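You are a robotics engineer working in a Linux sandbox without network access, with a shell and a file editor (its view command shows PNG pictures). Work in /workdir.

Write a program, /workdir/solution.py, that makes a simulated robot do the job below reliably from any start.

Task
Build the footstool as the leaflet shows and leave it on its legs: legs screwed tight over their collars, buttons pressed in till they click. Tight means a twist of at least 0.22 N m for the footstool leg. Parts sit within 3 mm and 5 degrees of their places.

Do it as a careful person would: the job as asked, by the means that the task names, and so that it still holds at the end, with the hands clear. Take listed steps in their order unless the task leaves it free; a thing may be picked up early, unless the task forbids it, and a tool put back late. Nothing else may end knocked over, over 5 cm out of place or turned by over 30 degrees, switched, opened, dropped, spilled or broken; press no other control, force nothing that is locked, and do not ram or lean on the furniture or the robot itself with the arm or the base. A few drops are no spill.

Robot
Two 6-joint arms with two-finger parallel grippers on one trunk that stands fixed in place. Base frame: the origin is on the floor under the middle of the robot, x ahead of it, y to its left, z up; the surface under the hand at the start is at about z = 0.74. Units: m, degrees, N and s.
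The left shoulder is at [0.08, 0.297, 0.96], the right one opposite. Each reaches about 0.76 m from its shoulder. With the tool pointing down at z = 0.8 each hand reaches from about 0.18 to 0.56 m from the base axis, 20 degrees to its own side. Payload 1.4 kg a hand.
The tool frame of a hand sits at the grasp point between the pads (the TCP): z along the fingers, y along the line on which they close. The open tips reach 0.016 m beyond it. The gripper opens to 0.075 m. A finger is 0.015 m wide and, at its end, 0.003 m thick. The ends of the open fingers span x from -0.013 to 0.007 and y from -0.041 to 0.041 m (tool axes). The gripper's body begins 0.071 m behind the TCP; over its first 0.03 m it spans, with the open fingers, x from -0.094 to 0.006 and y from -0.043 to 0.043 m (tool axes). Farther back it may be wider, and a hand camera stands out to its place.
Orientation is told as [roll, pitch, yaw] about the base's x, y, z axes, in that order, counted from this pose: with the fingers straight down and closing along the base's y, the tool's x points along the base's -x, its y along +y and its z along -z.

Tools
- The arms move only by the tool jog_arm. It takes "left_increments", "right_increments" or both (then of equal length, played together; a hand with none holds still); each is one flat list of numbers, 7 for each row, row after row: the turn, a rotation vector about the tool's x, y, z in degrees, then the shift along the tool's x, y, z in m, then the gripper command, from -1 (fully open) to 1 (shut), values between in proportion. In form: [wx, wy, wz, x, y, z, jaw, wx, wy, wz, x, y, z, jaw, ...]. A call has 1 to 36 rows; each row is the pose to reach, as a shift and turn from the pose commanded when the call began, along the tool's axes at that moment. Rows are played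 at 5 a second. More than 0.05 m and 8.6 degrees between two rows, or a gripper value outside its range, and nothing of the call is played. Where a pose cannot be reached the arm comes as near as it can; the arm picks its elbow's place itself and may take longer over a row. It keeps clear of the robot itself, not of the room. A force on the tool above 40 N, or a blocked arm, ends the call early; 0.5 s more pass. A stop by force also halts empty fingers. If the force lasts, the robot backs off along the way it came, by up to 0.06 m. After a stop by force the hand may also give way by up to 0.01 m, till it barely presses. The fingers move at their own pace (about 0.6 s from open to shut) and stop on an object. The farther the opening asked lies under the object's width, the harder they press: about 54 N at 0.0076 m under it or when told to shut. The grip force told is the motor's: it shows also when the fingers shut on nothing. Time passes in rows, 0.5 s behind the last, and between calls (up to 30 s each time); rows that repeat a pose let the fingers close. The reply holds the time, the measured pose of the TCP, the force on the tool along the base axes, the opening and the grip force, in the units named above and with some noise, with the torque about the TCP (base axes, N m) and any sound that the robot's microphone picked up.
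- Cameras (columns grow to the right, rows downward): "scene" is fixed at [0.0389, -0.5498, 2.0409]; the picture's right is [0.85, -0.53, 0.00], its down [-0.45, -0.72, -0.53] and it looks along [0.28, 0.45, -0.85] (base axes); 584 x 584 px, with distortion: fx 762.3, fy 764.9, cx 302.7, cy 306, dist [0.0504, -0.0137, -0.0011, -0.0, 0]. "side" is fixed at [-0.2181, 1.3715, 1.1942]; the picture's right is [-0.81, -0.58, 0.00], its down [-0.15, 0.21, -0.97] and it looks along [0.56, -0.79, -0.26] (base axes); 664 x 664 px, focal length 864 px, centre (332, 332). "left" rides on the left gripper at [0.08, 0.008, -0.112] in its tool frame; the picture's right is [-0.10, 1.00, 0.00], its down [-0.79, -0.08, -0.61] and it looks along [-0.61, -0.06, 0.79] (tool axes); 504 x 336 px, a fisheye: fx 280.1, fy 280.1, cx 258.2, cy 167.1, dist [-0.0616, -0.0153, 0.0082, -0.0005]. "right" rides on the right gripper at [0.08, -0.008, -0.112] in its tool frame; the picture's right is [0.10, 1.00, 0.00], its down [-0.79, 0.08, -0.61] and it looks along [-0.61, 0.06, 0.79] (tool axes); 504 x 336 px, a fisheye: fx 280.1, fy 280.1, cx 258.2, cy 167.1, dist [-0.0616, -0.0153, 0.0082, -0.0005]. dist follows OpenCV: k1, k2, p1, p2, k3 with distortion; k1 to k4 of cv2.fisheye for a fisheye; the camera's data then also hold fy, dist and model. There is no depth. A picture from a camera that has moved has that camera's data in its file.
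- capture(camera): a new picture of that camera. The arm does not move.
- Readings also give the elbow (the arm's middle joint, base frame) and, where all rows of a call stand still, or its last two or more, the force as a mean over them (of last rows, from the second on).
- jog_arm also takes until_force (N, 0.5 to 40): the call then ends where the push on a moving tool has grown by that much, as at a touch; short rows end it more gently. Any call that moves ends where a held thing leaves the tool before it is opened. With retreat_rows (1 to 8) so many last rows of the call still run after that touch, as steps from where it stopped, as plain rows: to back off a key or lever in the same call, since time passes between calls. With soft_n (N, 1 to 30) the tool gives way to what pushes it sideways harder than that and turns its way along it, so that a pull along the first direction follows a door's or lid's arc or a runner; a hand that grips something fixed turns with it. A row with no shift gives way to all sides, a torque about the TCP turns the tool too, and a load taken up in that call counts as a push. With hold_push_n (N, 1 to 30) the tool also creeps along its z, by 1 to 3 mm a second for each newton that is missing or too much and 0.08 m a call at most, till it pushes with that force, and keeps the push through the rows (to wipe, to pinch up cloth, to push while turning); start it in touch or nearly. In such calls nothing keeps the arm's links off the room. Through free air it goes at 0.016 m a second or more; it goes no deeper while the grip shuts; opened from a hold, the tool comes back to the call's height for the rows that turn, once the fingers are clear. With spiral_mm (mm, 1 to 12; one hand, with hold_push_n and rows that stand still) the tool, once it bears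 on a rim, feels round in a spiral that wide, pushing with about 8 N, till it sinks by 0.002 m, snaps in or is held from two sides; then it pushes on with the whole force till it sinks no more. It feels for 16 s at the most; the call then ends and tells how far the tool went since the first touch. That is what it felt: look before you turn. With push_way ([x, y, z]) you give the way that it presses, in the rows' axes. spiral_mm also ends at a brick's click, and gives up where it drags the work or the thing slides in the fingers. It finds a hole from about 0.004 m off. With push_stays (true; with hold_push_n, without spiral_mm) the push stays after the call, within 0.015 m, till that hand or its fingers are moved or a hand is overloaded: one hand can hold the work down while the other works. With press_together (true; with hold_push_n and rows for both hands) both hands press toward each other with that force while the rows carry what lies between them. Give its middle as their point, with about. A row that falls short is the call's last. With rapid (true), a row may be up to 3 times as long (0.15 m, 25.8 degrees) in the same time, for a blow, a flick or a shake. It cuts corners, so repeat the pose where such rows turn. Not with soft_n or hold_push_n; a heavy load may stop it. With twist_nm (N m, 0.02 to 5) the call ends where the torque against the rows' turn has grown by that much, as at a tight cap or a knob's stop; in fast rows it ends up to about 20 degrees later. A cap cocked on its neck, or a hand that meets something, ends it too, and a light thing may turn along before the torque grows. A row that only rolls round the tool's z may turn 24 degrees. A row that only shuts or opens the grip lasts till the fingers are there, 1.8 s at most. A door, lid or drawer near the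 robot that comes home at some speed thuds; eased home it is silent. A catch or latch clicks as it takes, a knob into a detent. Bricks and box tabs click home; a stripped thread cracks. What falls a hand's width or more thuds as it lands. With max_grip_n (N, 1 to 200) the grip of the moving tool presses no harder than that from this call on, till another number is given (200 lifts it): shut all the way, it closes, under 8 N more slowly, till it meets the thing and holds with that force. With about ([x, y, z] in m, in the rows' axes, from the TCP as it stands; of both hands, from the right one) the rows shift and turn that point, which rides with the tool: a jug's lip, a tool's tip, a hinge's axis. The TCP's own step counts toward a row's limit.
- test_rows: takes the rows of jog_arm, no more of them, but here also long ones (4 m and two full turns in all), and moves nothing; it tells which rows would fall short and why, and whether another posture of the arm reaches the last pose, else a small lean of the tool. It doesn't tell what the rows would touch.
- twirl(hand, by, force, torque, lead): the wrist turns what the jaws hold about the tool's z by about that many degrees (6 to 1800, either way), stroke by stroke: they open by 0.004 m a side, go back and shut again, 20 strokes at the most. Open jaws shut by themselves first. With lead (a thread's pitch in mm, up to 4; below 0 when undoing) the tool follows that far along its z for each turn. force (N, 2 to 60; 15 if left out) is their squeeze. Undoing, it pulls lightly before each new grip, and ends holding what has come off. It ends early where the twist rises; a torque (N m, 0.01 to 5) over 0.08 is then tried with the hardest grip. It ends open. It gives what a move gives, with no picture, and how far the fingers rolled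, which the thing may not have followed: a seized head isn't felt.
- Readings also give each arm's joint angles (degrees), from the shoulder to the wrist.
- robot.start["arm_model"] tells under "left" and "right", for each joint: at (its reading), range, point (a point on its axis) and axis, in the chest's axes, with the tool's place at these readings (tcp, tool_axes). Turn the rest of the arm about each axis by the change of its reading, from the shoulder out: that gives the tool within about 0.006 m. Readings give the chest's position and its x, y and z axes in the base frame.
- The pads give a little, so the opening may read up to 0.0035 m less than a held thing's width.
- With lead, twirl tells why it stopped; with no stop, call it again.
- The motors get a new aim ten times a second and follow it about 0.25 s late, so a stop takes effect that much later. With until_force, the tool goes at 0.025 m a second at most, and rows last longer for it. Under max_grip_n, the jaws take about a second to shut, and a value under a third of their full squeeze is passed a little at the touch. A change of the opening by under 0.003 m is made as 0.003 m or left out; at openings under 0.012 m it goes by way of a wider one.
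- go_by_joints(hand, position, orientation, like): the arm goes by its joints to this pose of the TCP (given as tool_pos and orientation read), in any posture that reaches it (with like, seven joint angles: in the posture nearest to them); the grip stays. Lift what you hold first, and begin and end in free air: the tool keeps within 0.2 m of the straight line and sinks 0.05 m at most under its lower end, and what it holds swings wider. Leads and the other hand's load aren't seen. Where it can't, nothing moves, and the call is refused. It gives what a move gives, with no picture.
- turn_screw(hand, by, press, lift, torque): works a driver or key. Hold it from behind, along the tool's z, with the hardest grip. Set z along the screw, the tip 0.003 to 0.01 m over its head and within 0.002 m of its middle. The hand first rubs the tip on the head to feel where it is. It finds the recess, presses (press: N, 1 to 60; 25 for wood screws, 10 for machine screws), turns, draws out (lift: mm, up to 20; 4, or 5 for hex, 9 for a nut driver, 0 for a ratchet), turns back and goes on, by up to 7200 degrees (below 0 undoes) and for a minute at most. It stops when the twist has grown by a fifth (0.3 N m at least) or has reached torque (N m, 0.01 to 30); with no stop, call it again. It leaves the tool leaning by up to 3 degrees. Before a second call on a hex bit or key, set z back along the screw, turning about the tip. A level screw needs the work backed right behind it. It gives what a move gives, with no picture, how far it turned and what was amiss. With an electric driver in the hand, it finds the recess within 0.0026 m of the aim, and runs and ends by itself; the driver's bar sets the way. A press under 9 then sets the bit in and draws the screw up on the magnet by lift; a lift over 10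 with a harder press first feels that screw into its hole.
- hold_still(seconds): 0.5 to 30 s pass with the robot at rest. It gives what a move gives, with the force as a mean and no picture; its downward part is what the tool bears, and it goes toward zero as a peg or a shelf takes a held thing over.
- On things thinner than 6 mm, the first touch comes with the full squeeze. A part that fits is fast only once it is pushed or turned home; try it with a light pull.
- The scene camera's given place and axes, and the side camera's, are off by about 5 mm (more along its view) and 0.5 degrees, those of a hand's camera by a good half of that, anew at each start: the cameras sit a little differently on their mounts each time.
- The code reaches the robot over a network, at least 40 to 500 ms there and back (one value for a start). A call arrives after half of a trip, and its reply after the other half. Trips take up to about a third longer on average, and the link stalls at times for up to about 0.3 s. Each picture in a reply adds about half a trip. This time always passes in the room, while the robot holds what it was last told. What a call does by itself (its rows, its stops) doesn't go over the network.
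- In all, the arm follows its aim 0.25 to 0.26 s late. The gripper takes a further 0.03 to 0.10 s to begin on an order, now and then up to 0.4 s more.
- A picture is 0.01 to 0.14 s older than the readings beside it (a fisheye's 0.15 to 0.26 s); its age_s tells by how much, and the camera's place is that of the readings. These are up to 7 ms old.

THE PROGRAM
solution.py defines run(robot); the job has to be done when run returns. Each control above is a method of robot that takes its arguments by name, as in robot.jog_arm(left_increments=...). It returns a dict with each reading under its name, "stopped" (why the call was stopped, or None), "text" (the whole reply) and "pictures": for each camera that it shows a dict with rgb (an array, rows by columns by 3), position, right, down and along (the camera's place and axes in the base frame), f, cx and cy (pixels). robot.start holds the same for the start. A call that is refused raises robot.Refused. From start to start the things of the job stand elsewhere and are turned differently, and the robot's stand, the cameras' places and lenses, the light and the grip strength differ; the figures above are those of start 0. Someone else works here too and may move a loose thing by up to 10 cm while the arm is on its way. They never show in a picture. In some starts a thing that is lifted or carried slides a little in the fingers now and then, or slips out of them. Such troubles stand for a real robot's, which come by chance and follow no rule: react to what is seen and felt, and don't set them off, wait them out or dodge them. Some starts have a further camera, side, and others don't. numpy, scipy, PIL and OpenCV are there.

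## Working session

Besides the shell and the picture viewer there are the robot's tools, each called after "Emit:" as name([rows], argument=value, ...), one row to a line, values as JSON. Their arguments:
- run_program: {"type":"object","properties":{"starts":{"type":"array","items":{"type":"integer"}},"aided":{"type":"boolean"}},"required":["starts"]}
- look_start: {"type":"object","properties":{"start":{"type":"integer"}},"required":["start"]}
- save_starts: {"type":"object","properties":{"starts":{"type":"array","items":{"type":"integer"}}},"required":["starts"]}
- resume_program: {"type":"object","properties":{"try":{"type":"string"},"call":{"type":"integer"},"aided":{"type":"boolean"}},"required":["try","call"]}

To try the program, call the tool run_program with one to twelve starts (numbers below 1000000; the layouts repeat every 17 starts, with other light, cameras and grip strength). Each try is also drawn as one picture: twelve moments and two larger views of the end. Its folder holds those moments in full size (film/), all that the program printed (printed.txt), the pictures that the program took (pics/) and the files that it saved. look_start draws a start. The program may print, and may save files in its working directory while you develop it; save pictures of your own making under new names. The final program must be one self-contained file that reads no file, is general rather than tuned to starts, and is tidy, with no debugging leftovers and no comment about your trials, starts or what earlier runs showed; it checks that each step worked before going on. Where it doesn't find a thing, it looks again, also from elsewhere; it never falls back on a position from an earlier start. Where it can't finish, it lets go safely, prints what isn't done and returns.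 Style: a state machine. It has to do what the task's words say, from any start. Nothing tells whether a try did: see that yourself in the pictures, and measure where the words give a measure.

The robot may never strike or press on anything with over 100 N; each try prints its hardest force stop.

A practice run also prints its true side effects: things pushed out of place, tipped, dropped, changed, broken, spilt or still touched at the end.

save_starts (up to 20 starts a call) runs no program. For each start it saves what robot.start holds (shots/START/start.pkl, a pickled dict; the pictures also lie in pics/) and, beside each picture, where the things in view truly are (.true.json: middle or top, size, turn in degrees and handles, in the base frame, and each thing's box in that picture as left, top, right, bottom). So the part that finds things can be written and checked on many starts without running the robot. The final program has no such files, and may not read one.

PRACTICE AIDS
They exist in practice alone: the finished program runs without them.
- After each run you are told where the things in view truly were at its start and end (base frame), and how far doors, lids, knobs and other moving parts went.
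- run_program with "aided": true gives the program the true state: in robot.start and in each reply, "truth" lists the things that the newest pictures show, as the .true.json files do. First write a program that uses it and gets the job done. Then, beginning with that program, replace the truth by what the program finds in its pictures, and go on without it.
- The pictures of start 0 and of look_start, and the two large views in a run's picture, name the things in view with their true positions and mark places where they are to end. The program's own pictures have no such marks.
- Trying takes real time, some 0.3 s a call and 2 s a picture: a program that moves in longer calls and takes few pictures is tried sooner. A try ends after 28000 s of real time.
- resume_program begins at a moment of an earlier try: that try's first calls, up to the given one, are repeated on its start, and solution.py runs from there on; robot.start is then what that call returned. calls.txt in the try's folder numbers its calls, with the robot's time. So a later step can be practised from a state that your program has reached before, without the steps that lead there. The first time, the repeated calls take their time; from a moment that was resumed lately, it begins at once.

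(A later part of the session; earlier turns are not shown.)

Emit:
run_program(starts=[20,28,30,32,33,34,36,39,40,42,43,46], aided=true)

```text
start 20: the program ran to its end; ended at 2477 s after 1372 calls; force stops 0; side effects: none; picture: runs/031_start20/film.png
truly, at the start (base frame, m): footstool frame middle [0.413, 0.092, 0.762], turned -102.0 degrees; leg collar middle [0.434, -0.151, 0.744], turned 96.0 degrees; leg collar middle [0.624, -0.458, 0.744], turned 63.0 degrees; leg collar middle [0.429, -0.343, 0.744], turned 77.0 degrees; leg collar middle [0.24, -0.422, 0.744], turned 128.0 degrees; footstool slat middle [0.23, 0.155, 0.746], turned -4.0 degrees; footstool slat middle [0.221, -0.099, 0.746], turned 7.0 degrees; footstool pad middle [0.382, 0.451, 0.767], turned -121.0 degrees; footstool leg middle [0.594, 0.07, 0.805], turned -76.0 degrees; footstool leg middle [0.521, -0.163, 0.805], turned 76.0 degrees; footstool leg middle [0.515, -0.474, 0.805], turned 15.0 degrees; footstool leg middle [0.691, -0.228, 0.805], turned -131.0 degrees; footstool button middle [0.382, -0.447, 0.751], turned 166.0 degrees; footstool button middle [0.586, -0.333, 0.751], turned -124.0 degrees; footstool button middle [0.41, -0.247, 0.751], turned -148.0 degrees; footstool button middle [0.321, -0.115, 0.751], turned -9.0 degrees
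truly, at the end (base frame, m): footstool frame middle [0.427, -0.012, 0.88], turned 178.0 degrees; leg collar middle [0.312, 0.071, 0.874], turned -38.0 degrees; leg collar middle [0.541, -0.096, 0.874], turned -65.0 degrees; leg collar middle [0.548, 0.061, 0.874], turned -66.0 degrees; leg collar middle [0.306, -0.087, 0.874], turned -130.0 degrees; footstool slat middle [0.377, -0.01, 0.897], turned -2.0 degrees; footstool slat middle [0.476, -0.014, 0.897], turned -2.0 degrees; footstool pad middle [0.427, -0.013, 0.919], turned 178.0 degrees; footstool leg middle [0.306, -0.086, 0.805], turned 178.0 degrees; footstool leg middle [0.548, 0.061, 0.805], turned -92.0 degrees; footstool leg middle [0.542, -0.095, 0.805], turned -23.0 degrees; footstool leg middle [0.312, 0.07, 0.805], turned 170.0 degrees; footstool button middle [0.332, 0.031, 0.947], turned -91.0 degrees; footstool button middle [0.457, -0.054, 0.947], turned -97.0 degrees; footstool button middle [0.524, 0.023, 0.947], turned -61.0 degrees; footstool button middle [0.393, -0.052, 0.947], turned -123.0 degrees
ended ('buttons', 1371, 2471.6) t 2477.0 real 2938 cpu 149

start 28: the program ran to its end; ended at 327 s after 186 calls; force stops 0; side effects: none; picture: runs/031_start28/film.png
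truly, at the start (base frame, m): footstool frame middle [0.351, 0.226, 0.762], turned -96.0 degrees; leg collar middle [0.534, 0.045, 0.744], turned -102.0 degrees; leg collar middle [0.257, -0.271, 0.744], turned 179.0 degrees; leg collar middle [0.434, -0.122, 0.744], turned -115.0 degrees; leg collar middle [0.355, -0.273, 0.744], turned 24.0 degrees; footstool slat middle [0.177, 0.32, 0.746], turned 3.0 degrees; footstool slat middle [0.183, 0.094, 0.746], turned 6.0 degrees; footstool pad middle [0.325, 0.599, 0.767], turned 69.0 degrees; footstool leg middle [0.435, -0.003, 0.805], turned -115.0 degrees; footstool leg middle [0.606, 0.018, 0.805], turned 89.0 degrees; footstool leg middle [0.56, -0.085, 0.805], turned 47.0 degrees; footstool leg middle [0.507, -0.179, 0.805], turned -111.0 degrees; footstool button middle [0.361, -0.163, 0.751], turned 69.0 degrees; footstool button middle [0.445, -0.121, 0.759], turned 138.0 degrees; footstool button middle [0.172, -0.143, 0.751], turned 5.0 degrees; footstool button middle [0.175, -0.071, 0.751], turned 122.0 degrees
truly, at the end (base frame, m): footstool frame middle [0.351, 0.226, 0.762], turned -96.0 degrees; leg collar middle [0.534, 0.045, 0.744], turned -102.0 degrees; leg collar middle [0.257, -0.271, 0.744], turned 179.0 degrees; leg collar middle [0.434, -0.122, 0.744], turned -115.0 degrees; leg collar middle [0.355, -0.273, 0.744], turned 24.0 degrees; footstool slat middle [0.177, 0.32, 0.746], turned 3.0 degrees; footstool slat middle [0.183, 0.094, 0.746], turned 6.0 degrees; footstool pad middle [0.325, 0.599, 0.767], turned 69.0 degrees; footstool leg middle [0.435, -0.003, 0.805], turned -115.0 degrees; footstool leg middle [0.606, 0.018, 0.805], turned 89.0 degrees; footstool leg middle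 [0.56, -0.085, 0.805], turned 47.0 degrees; footstool leg middle [0.507, -0.179, 0.805], turned -111.0 degrees; footstool button middle [0.361, -0.163, 0.751], turned 69.0 degrees; footstool button middle [0.505, -0.297, 0.748], turned 69.0 degrees; footstool button middle [0.172, -0.143, 0.751], turned 5.0 degrees; footstool button middle [0.175, -0.071, 0.751], turned 122.0 degrees
ended ('clear_bench', 173, 304.0) t 327.3 real 338 cpu 33

start 30: the program ran to its end; ended at 3067 s after 1688 calls; force stops 0; side effects: none; picture: runs/031_start30/film.png
truly, at the start (base frame, m): footstool frame middle [0.392, 0.124, 0.762], turned -172.0 degrees; leg collar middle [0.561, -0.112, 0.744], turned -125.0 degrees; leg collar middle [0.445, -0.133, 0.744], turned 86.0 degrees; leg collar middle [0.443, -0.377, 0.744], turned -114.0 degrees; leg collar middle [0.43, -0.287, 0.744], turned 134.0 degrees; footstool slat middle [0.2, 0.263, 0.746], turned 0.0 degrees; footstool slat middle [0.18, -0.002, 0.746], turned 5.0 degrees; footstool pad middle [0.393, 0.492, 0.767], turned -79.0 degrees; footstool leg middle [0.439, -0.061, 0.805], turned -133.0 degrees; footstool leg middle [0.539, -0.044, 0.805], turned -85.0 degrees; footstool leg middle [0.485, -0.197, 0.805], turned -50.0 degrees; footstool leg middle [0.252, -0.382, 0.805], turned -57.0 degrees; footstool button middle [0.366, -0.24, 0.751], turned 74.0 degrees; footstool button middle [0.359, -0.052, 0.751], turned -127.0 degrees; footstool button middle [0.363, -0.155, 0.751], turned -53.0 degrees; footstool button middle [0.182, -0.126, 0.751], turned -39.0 degrees
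truly, at the end (base frame, m): footstool frame middle [0.421, -0.122, 0.88], turned 164.0 degrees; leg collar middle [0.555, -0.079, 0.874], turned 110.0 degrees; leg collar middle [0.513, -0.229, 0.874], turned -147.0 degrees; leg collar middle [0.286, -0.165, 0.874], turned 9.0 degrees; leg collar middle [0.33, -0.015, 0.874], turned 104.0 degrees; footstool slat middle [0.469, -0.136, 0.897], turned -16.0 degrees; footstool slat middle [0.373, -0.108, 0.897], turned 164.0 degrees; footstool pad middle [0.421, -0.121, 0.919], turned 164.0 degrees; footstool leg middle [0.329, -0.015, 0.805], turned 174.0 degrees; footstool leg middle [0.556, -0.079, 0.805], turned 125.0 degrees; footstool leg middle [0.513, -0.229, 0.805], turned 72.0 degrees; footstool leg middle [0.286, -0.165, 0.805], turned 82.0 degrees; footstool button middle [0.524, -0.109, 0.947], turned 48.0 degrees; footstool button middle [0.401, -0.074, 0.947], turned 105.0 degrees; footstool button middle [0.362, -0.161, 0.748], turned -43.0 degrees; footstool button middle [0.154, -0.138, 0.748], turned -58.0 degrees
ended ('buttons', 1670, 3027.7) t 3067.4 real 3500 cpu 211

start 32: the program ran to its end; ended at 3756 s after 1296 calls; force stops 0; side effects: none; picture: runs/031_start32/film.png
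truly, at the start (base frame, m): footstool frame middle [0.538, 0.157, 0.762], turned 79.0 degrees; leg collar middle [0.352, 0.219, 0.744], turned -65.0 degrees; leg collar middle [0.264, -0.138, 0.744], turned -14.0 degrees; leg collar middle [0.536, -0.288, 0.744], turned -133.0 degrees; leg collar middle [0.46, -0.362, 0.744], turned -8.0 degrees; footstool slat middle [0.286, 0.225, 0.746], turned 1.0 degrees; footstool slat middle [0.3, 0.034, 0.746], turned 1.0 degrees; footstool pad middle [0.408, 0.501, 0.767], turned 81.0 degrees; footstool leg middle [0.518, -0.103, 0.805], turned 121.0 degrees; footstool leg middle [0.411, -0.424, 0.805], turned -81.0 degrees; footstool leg middle [0.639, -0.146, 0.805], turned -7.0 degrees; footstool leg middle [0.51, -0.203, 0.805], turned -12.0 degrees; footstool button middle [0.275, -0.203, 0.751], turned 33.0 degrees; footstool button middle [0.449, -0.098, 0.751], turned -5.0 degrees; footstool button middle [0.399, -0.345, 0.751], turned 81.0 degrees; footstool button middle [0.28, -0.359, 0.751], turned -31.0 degrees
truly, at the end (base frame, m): footstool frame middle [0.487, 0.016, 0.774], turned 22.0 degrees; leg collar middle [0.405, -0.098, 0.789], turned 173.0 degrees; leg collar middle [0.624, -0.011, 0.789], turned -7.0 degrees; leg collar middle [0.349, 0.045, 0.771], turned -142.0 degrees; leg collar middle [0.568, 0.132, 0.771], turned 71.0 degrees; footstool slat middle [0.416, 0.55, 0.801], turned 171.0 degrees; footstool slat middle [0.334, 0.512, 0.801], turned 171.0 degrees; footstool pad middle [0.408, 0.501, 0.767], turned 81.0 degrees; footstool leg middle [0.402, -0.091, 0.858], turned 88.0 degrees; footstool leg middle [0.345, 0.053, 0.84], turned -54.0 degrees; footstool leg middle [0.622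, -0.004, 0.858], turned 57.0 degrees; footstool leg middle [0.565, 0.14, 0.84], turned 44.0 degrees; footstool button middle [0.275, -0.203, 0.751], turned 33.0 degrees; footstool button middle [0.442, -0.099, 0.751], turned -5.0 degrees; footstool button middle [0.399, -0.345, 0.751], turned 81.0 degrees; footstool button middle [0.28, -0.359, 0.751], turned -31.0 degrees
ended ('turn_over', 1254, 3519.9) t 3756.2 real 4889 cpu 1618

start 33: the program ran to its end; ended at 2626 s after 1366 calls; force stops 0; side effects: none; picture: runs/031_start33/film.png
truly, at the start (base frame, m): footstool frame middle [0.48, 0.225, 0.762], turned 1.0 degrees; leg collar middle [0.607, 0.043, 0.744], turned 124.0 degrees; leg collar middle [0.435, 0.086, 0.744], turned 2.0 degrees; leg collar middle [0.592, -0.112, 0.744], turned 116.0 degrees; leg collar middle [0.31, -0.234, 0.744], turned 91.0 degrees; footstool slat middle [0.373, 0.434, 0.746], turned -79.0 degrees; footstool slat middle [0.286, 0.188, 0.746], turned -9.0 degrees; footstool pad middle [0.404, 0.652, 0.767], turned 90.0 degrees; footstool leg middle [0.504, 0.027, 0.805], turned 33.0 degrees; footstool leg middle [0.598, -0.032, 0.805], turned -50.0 degrees; footstool leg middle [0.798, -0.086, 0.805], turned -41.0 degrees; footstool leg middle [0.508, -0.251, 0.805], turned -77.0 degrees; footstool button middle [0.267, 0.031, 0.751], turned -92.0 degrees; footstool button middle [0.613, -0.225, 0.751], turned -24.0 degrees; footstool button middle [0.52, -0.154, 0.751], turned 178.0 degrees; footstool button middle [0.508, -0.083, 0.751], turned -108.0 degrees
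truly, at the end (base frame, m): footstool frame middle [0.487, 0.241, 0.88], turned 26.0 degrees; leg collar middle [0.559, 0.362, 0.874], turned -113.0 degrees; leg collar middle [0.627, 0.222, 0.874], turned -6.0 degrees; leg collar middle [0.347, 0.26, 0.874], turned -125.0 degrees; leg collar middle [0.416, 0.119, 0.874], turned 176.0 degrees; footstool slat middle [0.532, 0.263, 0.897], turned -154.0 degrees; footstool slat middle [0.442, 0.219, 0.897], turned 26.0 degrees; footstool pad middle [0.487, 0.241, 0.919], turned 26.0 degrees; footstool leg middle [0.559, 0.363, 0.805], turned -179.0 degrees; footstool leg middle [0.347, 0.259, 0.805], turned 133.0 degrees; footstool leg middle [0.628, 0.223, 0.805], turned 154.0 degrees; footstool leg middle [0.416, 0.119, 0.805], turned 142.0 degrees; footstool button middle [0.534, 0.219, 0.947], turned -5.0 degrees; footstool button middle [0.383, 0.234, 0.947], turned -124.0 degrees; footstool button middle [0.476, 0.191, 0.947], turned 10.0 degrees; footstool button middle [0.591, 0.247, 0.947], turned -51.0 degrees
ended ('buttons', 1365, 2621.3) t 2625.4 real 2893 cpu 84

start 34: the program ran to its end; ended at 1907 s after 1095 calls; force stops 0; side effects: none; picture: runs/031_start34/film.png
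truly, at the start (base frame, m): footstool frame middle [0.456, 0.343, 0.762], turned -91.0 degrees; leg collar middle [0.611, 0.11, 0.744], turned -1.0 degrees; leg collar middle [0.661, -0.061, 0.744], turned 50.0 degrees; leg collar middle [0.5, 0.032, 0.744], turned -95.0 degrees; leg collar middle [0.681, 0.077, 0.744], turned 32.0 degrees; footstool slat middle [0.284, 0.518, 0.746], turned 0.0 degrees; footstool slat middle [0.303, 0.245, 0.746], turned -178.0 degrees; footstool pad middle [0.493, 0.625, 0.767], turned 2.0 degrees; footstool leg middle [0.621, 0.389, 0.805], turned 129.0 degrees; footstool leg middle [0.694, -0.149, 0.805], turned -124.0 degrees; footstool leg middle [0.254, 0.033, 0.805], turned 136.0 degrees; footstool leg middle [0.656, 0.216, 0.805], turned -62.0 degrees; footstool button middle [0.47, -0.09, 0.751], turned 74.0 degrees; footstool button middle [0.418, -0.139, 0.751], turned 122.0 degrees; footstool button middle [0.507, 0.166, 0.751], turned -121.0 degrees; footstool button middle [0.451, 0.148, 0.751], turned 149.0 degrees
truly, at the end (base frame, m): footstool frame middle [0.518, 0.277, 0.88], turned -47.0 degrees; leg collar middle [0.381, 0.308, 0.874], turned -166.0 degrees; leg collar middle [0.657, 0.245, 0.874], turned 142.0 degrees; leg collar middle [0.543, 0.138, 0.874], turned -56.0 degrees; leg collar middle [0.494, 0.416, 0.874], turned 70.0 degrees; footstool slat middle [0.484, 0.313, 0.897], turned -47.0 degrees; footstool slat middle [0.552, 0.24, 0.897], turned -46.0 degrees; footstool pad middle [0.518, 0.277, 0.919], turned -47.0 degrees; footstool leg middle [0.38, 0.309, 0.805], turned 120.0 degrees; footstool leg middle [0.656, 0.245, 0.805], turned -122.0 degrees; footstool leg middle [0.494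, 0.416, 0.805], turned 25.0 degrees; footstool leg middle [0.543, 0.138, 0.805], turned -48.0 degrees; footstool button middle [0.47, -0.09, 0.751], turned 74.0 degrees; footstool button middle [0.418, -0.139, 0.751], turned 122.0 degrees; footstool button middle [0.533, -0.049, 0.748], turned 112.0 degrees; footstool button middle [0.302, -0.14, 0.748], turned -12.0 degrees
ended ('buttons', 1079, 1880.2) t 1907.1 real 2176 cpu 75

start 36: the program ran to its end; ended at 1719 s after 1018 calls; force stops 0; side effects: none; picture: runs/031_start36/film.png
truly, at the start (base frame, m): footstool frame middle [0.502, 0.331, 0.762], turned -88.0 degrees; leg collar middle [0.562, 0.114, 0.744], turned 60.0 degrees; leg collar middle [0.634, -0.107, 0.744], turned -139.0 degrees; leg collar middle [0.548, 0.01, 0.744], turned -95.0 degrees; leg collar middle [0.478, -0.202, 0.744], turned -83.0 degrees; footstool slat middle [0.358, 0.414, 0.746], turned 0.0 degrees; footstool slat middle [0.347, 0.225, 0.746], turned -1.0 degrees; footstool pad middle [0.457, 0.718, 0.767], turned 108.0 degrees; footstool leg middle [0.321, 0.005, 0.805], turned 125.0 degrees; footstool leg middle [0.674, 0.388, 0.805], turned 1.0 degrees; footstool leg middle [0.677, 0.078, 0.805], turned 12.0 degrees; footstool leg middle [0.514, -0.121, 0.805], turned 96.0 degrees; footstool button middle [0.434, 0.141, 0.751], turned 24.0 degrees; footstool button middle [0.543, -0.19, 0.751], turned -179.0 degrees; footstool button middle [0.488, -0.191, 0.759], turned -101.0 degrees; footstool button middle [0.491, 0.021, 0.751], turned -43.0 degrees
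truly, at the end (base frame, m): footstool frame middle [0.53, 0.32, 0.762], turned -101.0 degrees; leg collar middle [0.605, 0.424, 0.769], turned 119.0 degrees; leg collar middle [0.477, 0.45, 0.769], turned -73.0 degrees; leg collar middle [0.584, 0.188, 0.769], turned -78.0 degrees; leg collar middle [0.431, 0.219, 0.769], turned -96.0 degrees; footstool slat middle [0.424, 0.42, 0.746], turned -15.0 degrees; footstool slat middle [0.388, 0.697, 0.801], turned -162.0 degrees; footstool pad middle [0.457, 0.718, 0.767], turned 108.0 degrees; footstool leg middle [0.477, 0.451, 0.838], turned 174.0 degrees; footstool leg middle [0.63, 0.42, 0.838], turned -25.0 degrees; footstool leg middle [0.584, 0.189, 0.838], turned -13.0 degrees; footstool leg middle [0.431, 0.219, 0.838], turned 149.0 degrees; footstool button middle [0.339, 0.632, 0.748], turned 166.0 degrees; footstool button middle [0.543, -0.19, 0.751], turned -179.0 degrees; footstool button middle [0.403, -0.223, 0.748], turned -42.0 degrees; footstool button middle [0.491, 0.021, 0.751], turned -43.0 degrees
ended ('turn_over', 1017, 1714.2) t 1718.5 real 2050 cpu 52

start 39: the program ran to its end; ended at 4178 s after 2124 calls; force stops 0; side effects: none; picture: runs/031_start39/film.png
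truly, at the start (base frame, m): footstool frame middle [0.448, 0.149, 0.762], turned 17.0 degrees; leg collar middle [0.432, -0.216, 0.744], turned 172.0 degrees; leg collar middle [0.486, -0.05, 0.744], turned 3.0 degrees; leg collar middle [0.51, -0.236, 0.744], turned 65.0 degrees; leg collar middle [0.552, -0.324, 0.744], turned 3.0 degrees; footstool slat middle [0.244, 0.198, 0.746], turned 0.0 degrees; footstool slat middle [0.233, 0.002, 0.746], turned -4.0 degrees; footstool pad middle [0.356, 0.473, 0.767], turned -1.0 degrees; footstool leg middle [0.343, -0.044, 0.805], turned -177.0 degrees; footstool leg middle [0.681, -0.193, 0.805], turned -139.0 degrees; footstool leg middle [0.509, -0.423, 0.805], turned 29.0 degrees; footstool leg middle [0.34, -0.364, 0.805], turned 129.0 degrees; footstool button middle [0.479, -0.16, 0.751], turned 30.0 degrees; footstool button middle [0.438, -0.419, 0.751], turned 76.0 degrees; footstool button middle [0.395, -0.023, 0.751], turned -94.0 degrees; footstool button middle [0.594, -0.031, 0.751], turned -148.0 degrees
truly, at the end (base frame, m): footstool frame middle [0.449, 0.053, 0.88], turned 121.0 degrees; leg collar middle [0.455, 0.195, 0.874], turned -157.0 degrees; leg collar middle [0.321, 0.113, 0.874], turned 121.0 degrees; leg collar middle [0.444, -0.089, 0.874], turned 27.0 degrees; leg collar middle [0.577, -0.007, 0.874], turned 74.0 degrees; footstool slat middle [0.423, 0.096, 0.897], turned 121.0 degrees; footstool slat middle [0.476, 0.011, 0.897], turned 121.0 degrees; footstool pad middle [0.45, 0.053, 0.919], turned -59.0 degrees; footstool leg middle [0.444, -0.088, 0.805], turned 24.0 degrees; footstool leg middle [0.321, 0.113, 0.805], turned -136.0 degrees; footstool leg middle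 [0.577, -0.007, 0.805], turned 88.0 degrees; footstool leg middle [0.454, 0.195, 0.805], turned -45.0 degrees; footstool button middle [0.5, 0.046, 0.947], turned -14.0 degrees; footstool button middle [0.399, 0.059, 0.947], turned 94.0 degrees; footstool button middle [0.466, -0.05, 0.947], turned -166.0 degrees; footstool button middle [0.424, 0.352, 0.748], turned 178.0 degrees
ended ('buttons', 2067, 4075.2) t 4177.3 real 4961 cpu 137

start 40: the program ran to its end; ended at 2485 s after 1538 calls; force stops 0; side effects: none; picture: runs/031_start40/film.png
truly, at the start (base frame, m): footstool frame middle [0.432, 0.046, 0.762], turned -92.0 degrees; leg collar middle [0.598, -0.004, 0.744], turned 67.0 degrees; leg collar middle [0.376, -0.163, 0.744], turned -115.0 degrees; leg collar middle [0.225, -0.23, 0.744], turned 43.0 degrees; leg collar middle [0.56, -0.502, 0.744], turned -92.0 degrees; footstool slat middle [0.235, 0.105, 0.746], turned -22.0 degrees; footstool slat middle [0.288, -0.076, 0.746], turned -2.0 degrees; footstool pad middle [0.387, 0.375, 0.767], turned -79.0 degrees; footstool leg middle [0.502, -0.189, 0.805], turned 4.0 degrees; footstool leg middle [0.385, -0.501, 0.805], turned 150.0 degrees; footstool leg middle [0.604, -0.18, 0.805], turned -3.0 degrees; footstool leg middle [0.229, -0.404, 0.805], turned 1.0 degrees; footstool button middle [0.573, -0.302, 0.751], turned 66.0 degrees; footstool button middle [0.532, -0.379, 0.751], turned 138.0 degrees; footstool button middle [0.643, -0.268, 0.751], turned 73.0 degrees; footstool button middle [0.437, -0.238, 0.751], turned 159.0 degrees
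truly, at the end (base frame, m): footstool frame middle [0.444, 0.018, 0.88], turned -106.0 degrees; leg collar middle [0.336, -0.074, 0.874], turned 98.0 degrees; leg collar middle [0.4, 0.152, 0.874], turned -126.0 degrees; leg collar middle [0.487, -0.117, 0.874], turned 16.0 degrees; leg collar middle [0.55, 0.111, 0.874], turned -178.0 degrees; footstool slat middle [0.431, -0.03, 0.897], turned -106.0 degrees; footstool slat middle [0.457, 0.066, 0.897], turned 74.0 degrees; footstool pad middle [0.443, 0.018, 0.919], turned -106.0 degrees; footstool leg middle [0.4, 0.153, 0.805], turned 113.0 degrees; footstool leg middle [0.487, -0.117, 0.805], turned -96.0 degrees; footstool leg middle [0.337, -0.075, 0.805], turned 132.0 degrees; footstool leg middle [0.55, 0.111, 0.805], turned 112.0 degrees; footstool button middle [0.473, -0.023, 0.947], turned 97.0 degrees; footstool button middle [0.413, 0.06, 0.947], turned -162.0 degrees; footstool button middle [0.507, 0.1, 0.947], turned 118.0 degrees; footstool button middle [0.49, 0.038, 0.947], turned -141.0 degrees
ended ('buttons', 1484, 2359.7) t 2484.5 real 2951 cpu 124

start 42: the program ran to its end; ended at 2590 s after 1599 calls; force stops 0; side effects: none; picture: runs/031_start42/film.png
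truly, at the start (base frame, m): footstool frame middle [0.515, 0.12, 0.762], turned -90.0 degrees; leg collar middle [0.547, -0.163, 0.744], turned -137.0 degrees; leg collar middle [0.515, -0.332, 0.744], turned 77.0 degrees; leg collar middle [0.35, -0.375, 0.744], turned -30.0 degrees; leg collar middle [0.699, -0.186, 0.744], turned 162.0 degrees; footstool slat middle [0.353, 0.243, 0.746], turned -9.0 degrees; footstool slat middle [0.354, 0.021, 0.746], turned 14.0 degrees; footstool pad middle [0.51, 0.451, 0.767], turned 0.0 degrees; footstool leg middle [0.619, -0.16, 0.805], turned -56.0 degrees; footstool leg middle [0.693, 0.033, 0.805], turned -140.0 degrees; footstool leg middle [0.596, -0.341, 0.805], turned 172.0 degrees; footstool leg middle [0.505, -0.433, 0.805], turned -158.0 degrees; footstool button middle [0.44, -0.341, 0.751], turned 122.0 degrees; footstool button middle [0.329, -0.215, 0.751], turned 149.0 degrees; footstool button middle [0.521, -0.272, 0.751], turned -174.0 degrees; footstool button middle [0.518, -0.067, 0.751], turned 136.0 degrees
truly, at the end (base frame, m): footstool frame middle [0.534, 0.139, 0.88], turned 127.0 degrees; leg collar middle [0.524, 0.281, 0.874], turned 157.0 degrees; leg collar middle [0.668, 0.092, 0.874], turned -129.0 degrees; leg collar middle [0.4, 0.186, 0.874], turned -8.0 degrees; leg collar middle [0.542, -0.002, 0.874], turned 176.0 degrees; footstool slat middle [0.504, 0.179, 0.897], turned 127.0 degrees; footstool slat middle [0.564, 0.099, 0.897], turned 127.0 degrees; footstool pad middle [0.493, 0.43, 0.767], turned -8.0 degrees; footstool leg middle [0.667, 0.092, 0.805], turned 10.0 degrees; footstool leg middle [0.525, 0.28, 0.805], turned -171.0 degrees; footstool leg middle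 [0.4, 0.186, 0.805], turned -169.0 degrees; footstool leg middle [0.543, -0.002, 0.805], turned 79.0 degrees; footstool button middle [0.44, -0.341, 0.751], turned 122.0 degrees; footstool button middle [0.329, -0.215, 0.751], turned 149.0 degrees; footstool button middle [0.521, -0.272, 0.751], turned -174.0 degrees; footstool button middle [0.41, -0.428, 0.748], turned 11.0 degrees
ended ('pad', 1582, 2578.5) t 2589.7 real 3511 cpu 193

start 43: the program ran to its end; ended at 2039 s after 1248 calls; force stops 0; side effects: none; picture: runs/031_start43/film.png
truly, at the start (base frame, m): footstool frame middle [0.404, 0.225, 0.762], turned -92.0 degrees; leg collar middle [0.566, 0.254, 0.744], turned 13.0 degrees; leg collar middle [0.657, -0.154, 0.744], turned -11.0 degrees; leg collar middle [0.519, -0.106, 0.744], turned -168.0 degrees; leg collar middle [0.481, -0.272, 0.744], turned -164.0 degrees; footstool slat middle [0.256, 0.32, 0.746], turned 1.0 degrees; footstool slat middle [0.259, 0.105, 0.746], turned 0.0 degrees; footstool pad middle [0.432, 0.586, 0.767], turned 29.0 degrees; footstool leg middle [0.571, 0.041, 0.805], turned 135.0 degrees; footstool leg middle [0.36, -0.307, 0.805], turned 72.0 degrees; footstool leg middle [0.409, -0.005, 0.805], turned -177.0 degrees; footstool leg middle [0.467, -0.176, 0.805], turned -9.0 degrees; footstool button middle [0.538, -0.019, 0.751], turned -105.0 degrees; footstool button middle [0.592, -0.16, 0.751], turned 142.0 degrees; footstool button middle [0.295, -0.267, 0.751], turned -93.0 degrees; footstool button middle [0.405, 0.047, 0.751], turned 78.0 degrees
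truly, at the end (base frame, m): footstool frame middle [0.439, 0.21, 0.88], turned -45.0 degrees; leg collar middle [0.468, 0.072, 0.874], turned -134.0 degrees; leg collar middle [0.411, 0.349, 0.874], turned 162.0 degrees; leg collar middle [0.301, 0.238, 0.874], turned -11.0 degrees; leg collar middle [0.577, 0.181, 0.874], turned -31.0 degrees; footstool slat middle [0.404, 0.245, 0.897], turned 135.0 degrees; footstool slat middle [0.475, 0.174, 0.897], turned 135.0 degrees; footstool pad middle [0.439, 0.209, 0.919], turned -45.0 degrees; footstool leg middle [0.467, 0.071, 0.805], turned 119.0 degrees; footstool leg middle [0.411, 0.348, 0.805], turned 28.0 degrees; footstool leg middle [0.301, 0.238, 0.805], turned 8.0 degrees; footstool leg middle [0.578, 0.181, 0.805], turned -160.0 degrees; footstool button middle [0.536, 0.169, 0.947], turned -120.0 degrees; footstool button middle [0.49, 0.215, 0.947], turned 119.0 degrees; footstool button middle [0.4, 0.305, 0.947], turned -17.0 degrees; footstool button middle [0.445, 0.26, 0.947], turned 31.0 degrees
ended ('buttons', 1247, 2035.4) t 2039.3 real 2431 cpu 95

start 46: the program ran to its end; ended at 2890 s after 1769 calls; force stops 0; side effects: none; picture: runs/031_start46/film.png
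truly, at the start (base frame, m): footstool frame middle [0.498, 0.231, 0.762], turned -179.0 degrees; leg collar middle [0.506, 0.018, 0.744], turned -94.0 degrees; leg collar middle [0.604, -0.076, 0.744], turned -101.0 degrees; leg collar middle [0.51, -0.239, 0.744], turned 66.0 degrees; leg collar middle [0.267, -0.074, 0.744], turned 45.0 degrees; footstool slat middle [0.318, 0.265, 0.746], turned 1.0 degrees; footstool slat middle [0.373, 0.048, 0.746], turned 82.0 degrees; footstool pad middle [0.469, 0.541, 0.767], turned 36.0 degrees; footstool leg middle [0.568, 0.016, 0.805], turned -15.0 degrees; footstool leg middle [0.495, -0.381, 0.805], turned 67.0 degrees; footstool leg middle [0.52, -0.098, 0.805], turned -22.0 degrees; footstool leg middle [0.264, -0.183, 0.805], turned -78.0 degrees; footstool button middle [0.746, -0.194, 0.751], turned -4.0 degrees; footstool button middle [0.728, -0.029, 0.751], turned -31.0 degrees; footstool button middle [0.508, 0.02, 0.751], turned -56.0 degrees; footstool button middle [0.473, -0.16, 0.751], turned 137.0 degrees
truly, at the end (base frame, m): footstool frame middle [0.465, 0.136, 0.88], turned -180.0 degrees; leg collar middle [0.584, 0.058, 0.874], turned -26.0 degrees; leg collar middle [0.583, 0.213, 0.874], turned -170.0 degrees; leg collar middle [0.346, 0.057, 0.874], turned -172.0 degrees; leg collar middle [0.347, 0.213, 0.874], turned -75.0 degrees; footstool slat middle [0.415, 0.136, 0.897], turned 0.0 degrees; footstool slat middle [0.515, 0.135, 0.897], turned 0.0 degrees; footstool pad middle [0.466, 0.136, 0.919], turned 0.0 degrees; footstool leg middle [0.583, 0.058, 0.805], turned -77.0 degrees; footstool leg middle [0.347, 0.214, 0.805], turned 65.0 degrees; footstool leg middle [0.347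, 0.058, 0.805], turned -105.0 degrees; footstool button middle [0.498, 0.176, 0.947], turned -15.0 degrees; footstool button middle [0.736, -0.037, 0.748], turned -62.0 degrees; footstool button middle [0.37, 0.089, 0.958], turned 174.0 degrees; footstool button middle [0.562, 0.176, 0.947], turned 167.0 degrees; footstool button middle [0.497, 0.096, 0.947], turned 121.0 degrees
ended ('buttons', 1745, 2845.6) t 2890.4 real 3352 cpu 232
```

```bash
cd /workdir/dev; for k in 20 28 30 32 33 34 36 39 40 42 43 46; do echo "== $k: $(tail -n 3 ../runs/031_start$k/log.txt | cut -c1-200 | tr '\n' '|')"; done; cat tr.sh lg.sh; wc -l src/*
```

```text
== 20: released [-0.24 -0.23 -0.16  0.14  0.05 -0.06] |=== buttons call 1371 t 2472 cpu 149|The footstool is built.|
== 28: STOP ['time: 316.2', "left hand out of reach, approached as far as the arm can: row 5 (row 5: the arm would meet the robot's body; short by 0.004 m and 0.0 degrees)", "left joints allow a turn about t|clear_bench: the left arm was stopped: out of reach|Not done: putting the collars on, screwing the legs on, standing the stool up, laying the slats in, fitting the pad, pressing the buttons in|
== 30: lost sight of the button at [0.362, -0.237, 0.754]|buttons: the button at [0.362, -0.237, 0.754] is not where it should be|Not done: pressing the buttons in|
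== 32:  see 1295 l [-0.59  0.09  0.94] sla:0.88/37|turn_over: no further stool is to be seen|Not done: standing the stool up, laying the slats in, fitting the pad, pressing the buttons in|
== 33:   press 10 [ 0.16 -0.08  0.21] [-0.3  0.8 12.1] TRUE [-1. -1.  0.] tilt 0|=== buttons call 1365 t 2621 cpu 84|The footstool is built.|
== 34: STOP ['time: 1896.7', "left joints allow a turn about the tool's z of: [120.0, -110.0]", 'stops so far: 9', 'stopped in row 5 (left hand): the arm was blocked (hand on something outside); the commande|buttons: the left arm was stopped: stopped in row 5 (left hand): the arm was blocked (hand on something outside); the commanded pose is now the measured one|Not done: pressing the buttons in|
== 36: === turn_over call 1017 t 1714 cpu 52|turn_over: there is no room to turn the stool over|Not done: standing the stool up, laying the slats in, fitting the pad, pressing the buttons in|
== 39:  see 2123 l [0.22 0.01 0.15] |released [ 0.52  0.08 -0.12 -0.3   0.01  5.47] TRUE [ -11.  197. -198.] tilt 47|Not done: pressing the buttons in|
== 40:  see 1537 l [-0.05  0.08  0.03] |buttons: no further button is to be seen|Not done: pressing the buttons in|
== 42: STOP ['time: 2583.4', "left hand out of reach, approached as far as the arm can: row 1 (row 1: the arm would meet the robot's body; short by 0.015 m and 1.0 degrees)", "left joints allow a turn about |STOP ['time: 2586.0', "left hand out of reach, approached as far as the arm can: row 1 (row 1: the arm would meet the robot's body; short by 0.015 m and 1.0 degrees)", "left joints allow a turn about |Not done: fitting the pad, pressing the buttons in|
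== 43:   press 10 [ 0.17 -0.06  1.09] [-0.1  1.1 12.6] |=== buttons call 1247 t 2035 cpu 95|The footstool is built.|
== 46: lost sight of the button at [0.673, -0.073, 0.754]|buttons: the button at [0.673, -0.073, 0.754] is not where it should be|Not done: pressing the buttons in|
# troubles of a run: tr.sh RUN [starts…]
r=$1; shift
for d in $( [ $# -gt 0 ] && for k in $@; do echo /workdir/runs/${r}_start$k; done || ls -d /workdir/runs/${r}_* ); do echo "--- $(basename $d)"; awk '/^===/{c=$4} /^ see/{c=$2} /^[a-z_]+: |Error|^HEARD.*thud/{print c, $0}' $d/log.txt | sed -E 's/ at \[[^]]*\]//; s/the //g; s/ to \[.*//; s/\[.*//' | cut -c1-${W:-80} | uniq -c -f1 | awk '{n=$1; $1=""; printf "%s%s;", $0, (n>1?" x" n:"")} END{print ""}'; done
# lg.sh RUN START FROM TO [exclude-regex]
awk -v a=$3 -v b=$4 '/^===/{c=$4} /^ see/{c=$2} c>=a && c<=b' /workdir/runs/$1_start$2/log.txt | grep -Ev "${5:-nudge}" | sed -E 's/ +/ /g; s/\[ /[/g; s/ \]/]/g' | cut -c1-${W:-150}
   263 src/00_head.py
   273 src/05_parts.py
   155 src/10_view.py
   199 src/20_belief.py
   186 src/25_trace.py
   179 src/30_world.py
   199 src/35_search.py
   245 src/40_arm.py
   178 src/50_plan.py
   166 src/55_scout.py
   624 src/60_handle.py
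   119 src/65_screw.py
   167 src/70_turn.py
    92 src/75_pad.py
   273 src/90_job.py
  3318 total
```

```bash
cd /workdir/dev; W=110 bash tr.sh 031
```

```text
--- 031_start20
 206 collars: collar did not stay where it was put; 355 legs: leg has slid far in fingers; 809 turn_over: left arm was stopped: stopped in row 6 (left hand): held thing left tool; commanded pose is now; 1306 buttons: button is not where it should be;
--- 031_start28
 111 clear_bench: left arm was stopped: out of reach x9;
--- 031_start30
 119 clear_bench: slat is not where it should be; 569 legs: left arm was stopped: stopped in row 5 (left hand): held thing left tool; commanded pose is now meas; 900 pad: left arm cannot reach its goal; 935 pad: as it sits in hand, pad cannot be brought; 936 recover: as it sits in hand, pad cannot be brought x2; 982 pad: pad or its place is not seen as expected; 1155 pad: dowels of pad do not go in; 1539 buttons: button is not where it should be x9;
--- 031_start32
 645 legs: leg has slid far in fingers; 895 turn_over: left arm was stopped: stopped in row 10 (left hand): held thing left tool; commanded pose is no; 995 turn_over: no further stool is to be seen x8;
--- 031_start33
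 901 buttons: left arm cannot reach;
--- 031_start34
 989 buttons: left arm was stopped: stopped in row 6 (left hand): arm was blocked (hand on something outside);; 1000 buttons: left arm was stopped: stopped in row 5 (left hand): arm was blocked (hand on something outside); x2; 1025 buttons: left arm was stopped: stopped in row 6 (left hand): arm was blocked (hand on something outside);; 1038 buttons: left arm was stopped: stopped in row 5 (left hand): arm was blocked (hand on something outside); x5;
--- 031_start36
 133 clear_bench: fingers missed slat x2; 342 legs: leg or its place is not seen as expected x2; 1006 turn_over: there is no room to turn stool over x9;
--- 031_start39
 90 clear_bench: fingers missed button; 101 clear_bench: button is not where it should be; 138 clear_bench: slat is not where it should be; 575 legs: leg does not go in; 1028 slats: fingers missed slat; 1065 slats: left arm was stopped: out of reach; 1312 pad: dowels of pad do not go in; 1547 buttons: left arm finds no free way; 1596 buttons: as it sits in hand, button cannot be brought; 1603 recover: left arm was stopped: stopped in row 4 (left hand): held thing left tool; commanded pose is now; 1816 buttons: button does not go in; 1921 buttons: fingers missed button; 1946 buttons: button is not where it should be; 1969 buttons: fingers missed button x2; 2001 buttons: button is not where it should be x3; 2058 buttons: fingers missed button; 2100 buttons: left arm was stopped: out of reach;
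--- 031_start40
 771 turn_over: right arm was stopped: out of reach; 786 slats: right arm finds no free way; 1266 buttons: button is not where it should be; 1281 buttons: fingers missed button x2; 1323 buttons: as it sits in hand, button cannot be brought; 1338 buttons: fingers missed button x2; 1433 buttons: button does not go in; 1483 buttons: button did not stay where it was put; 1537 buttons: no further button is to be seen;
--- 031_start42
 234 collars: fingers missed collar; 1088 turn_over: left arm was stopped: stopped in row 30 (left hand): arm was blocked; commanded pose is now me x4; 1252 turn_over: left arm was stopped: stopped in row 10 (left hand): arm was blocked; commanded pose is now me; 1290 turn_over: left arm was stopped: stopped in row 30 (left hand): arm was blocked; commanded pose is now me; 1519 pad: dowels of pad do not go in; 1543 pad: left arm was stopped: out of reach x8;
--- 031_start43
 985 buttons: fingers missed button x2; 1163 buttons: button is not where it should be;
--- 031_start46
 58 clear_bench: button is not where it should be x2; 93 clear_bench: left arm was stopped: stopped in row 5 (left hand): held thing left tool; commanded pose is no; 128 clear_bench: as it sits in hand, button cannot be brought; 173 HEARD thud; 173 clear_bench: left arm was stopped: stopped in row 6 (left hand): held thing left tool; commanded pose is n; 210 collars: fingers missed collar; 287 collars: left arm was stopped: stopped in row 6 (left hand): held thing left tool; commanded pose is now m; 999 slats: as it sits in hand, slat cannot be brought; 1000 recover: as it sits in hand, slat cannot be brought x2; 1515 buttons: button is not where it should be x2; 1632 buttons: fingers missed button; 1642 buttons: button is not where it should be x7;
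```

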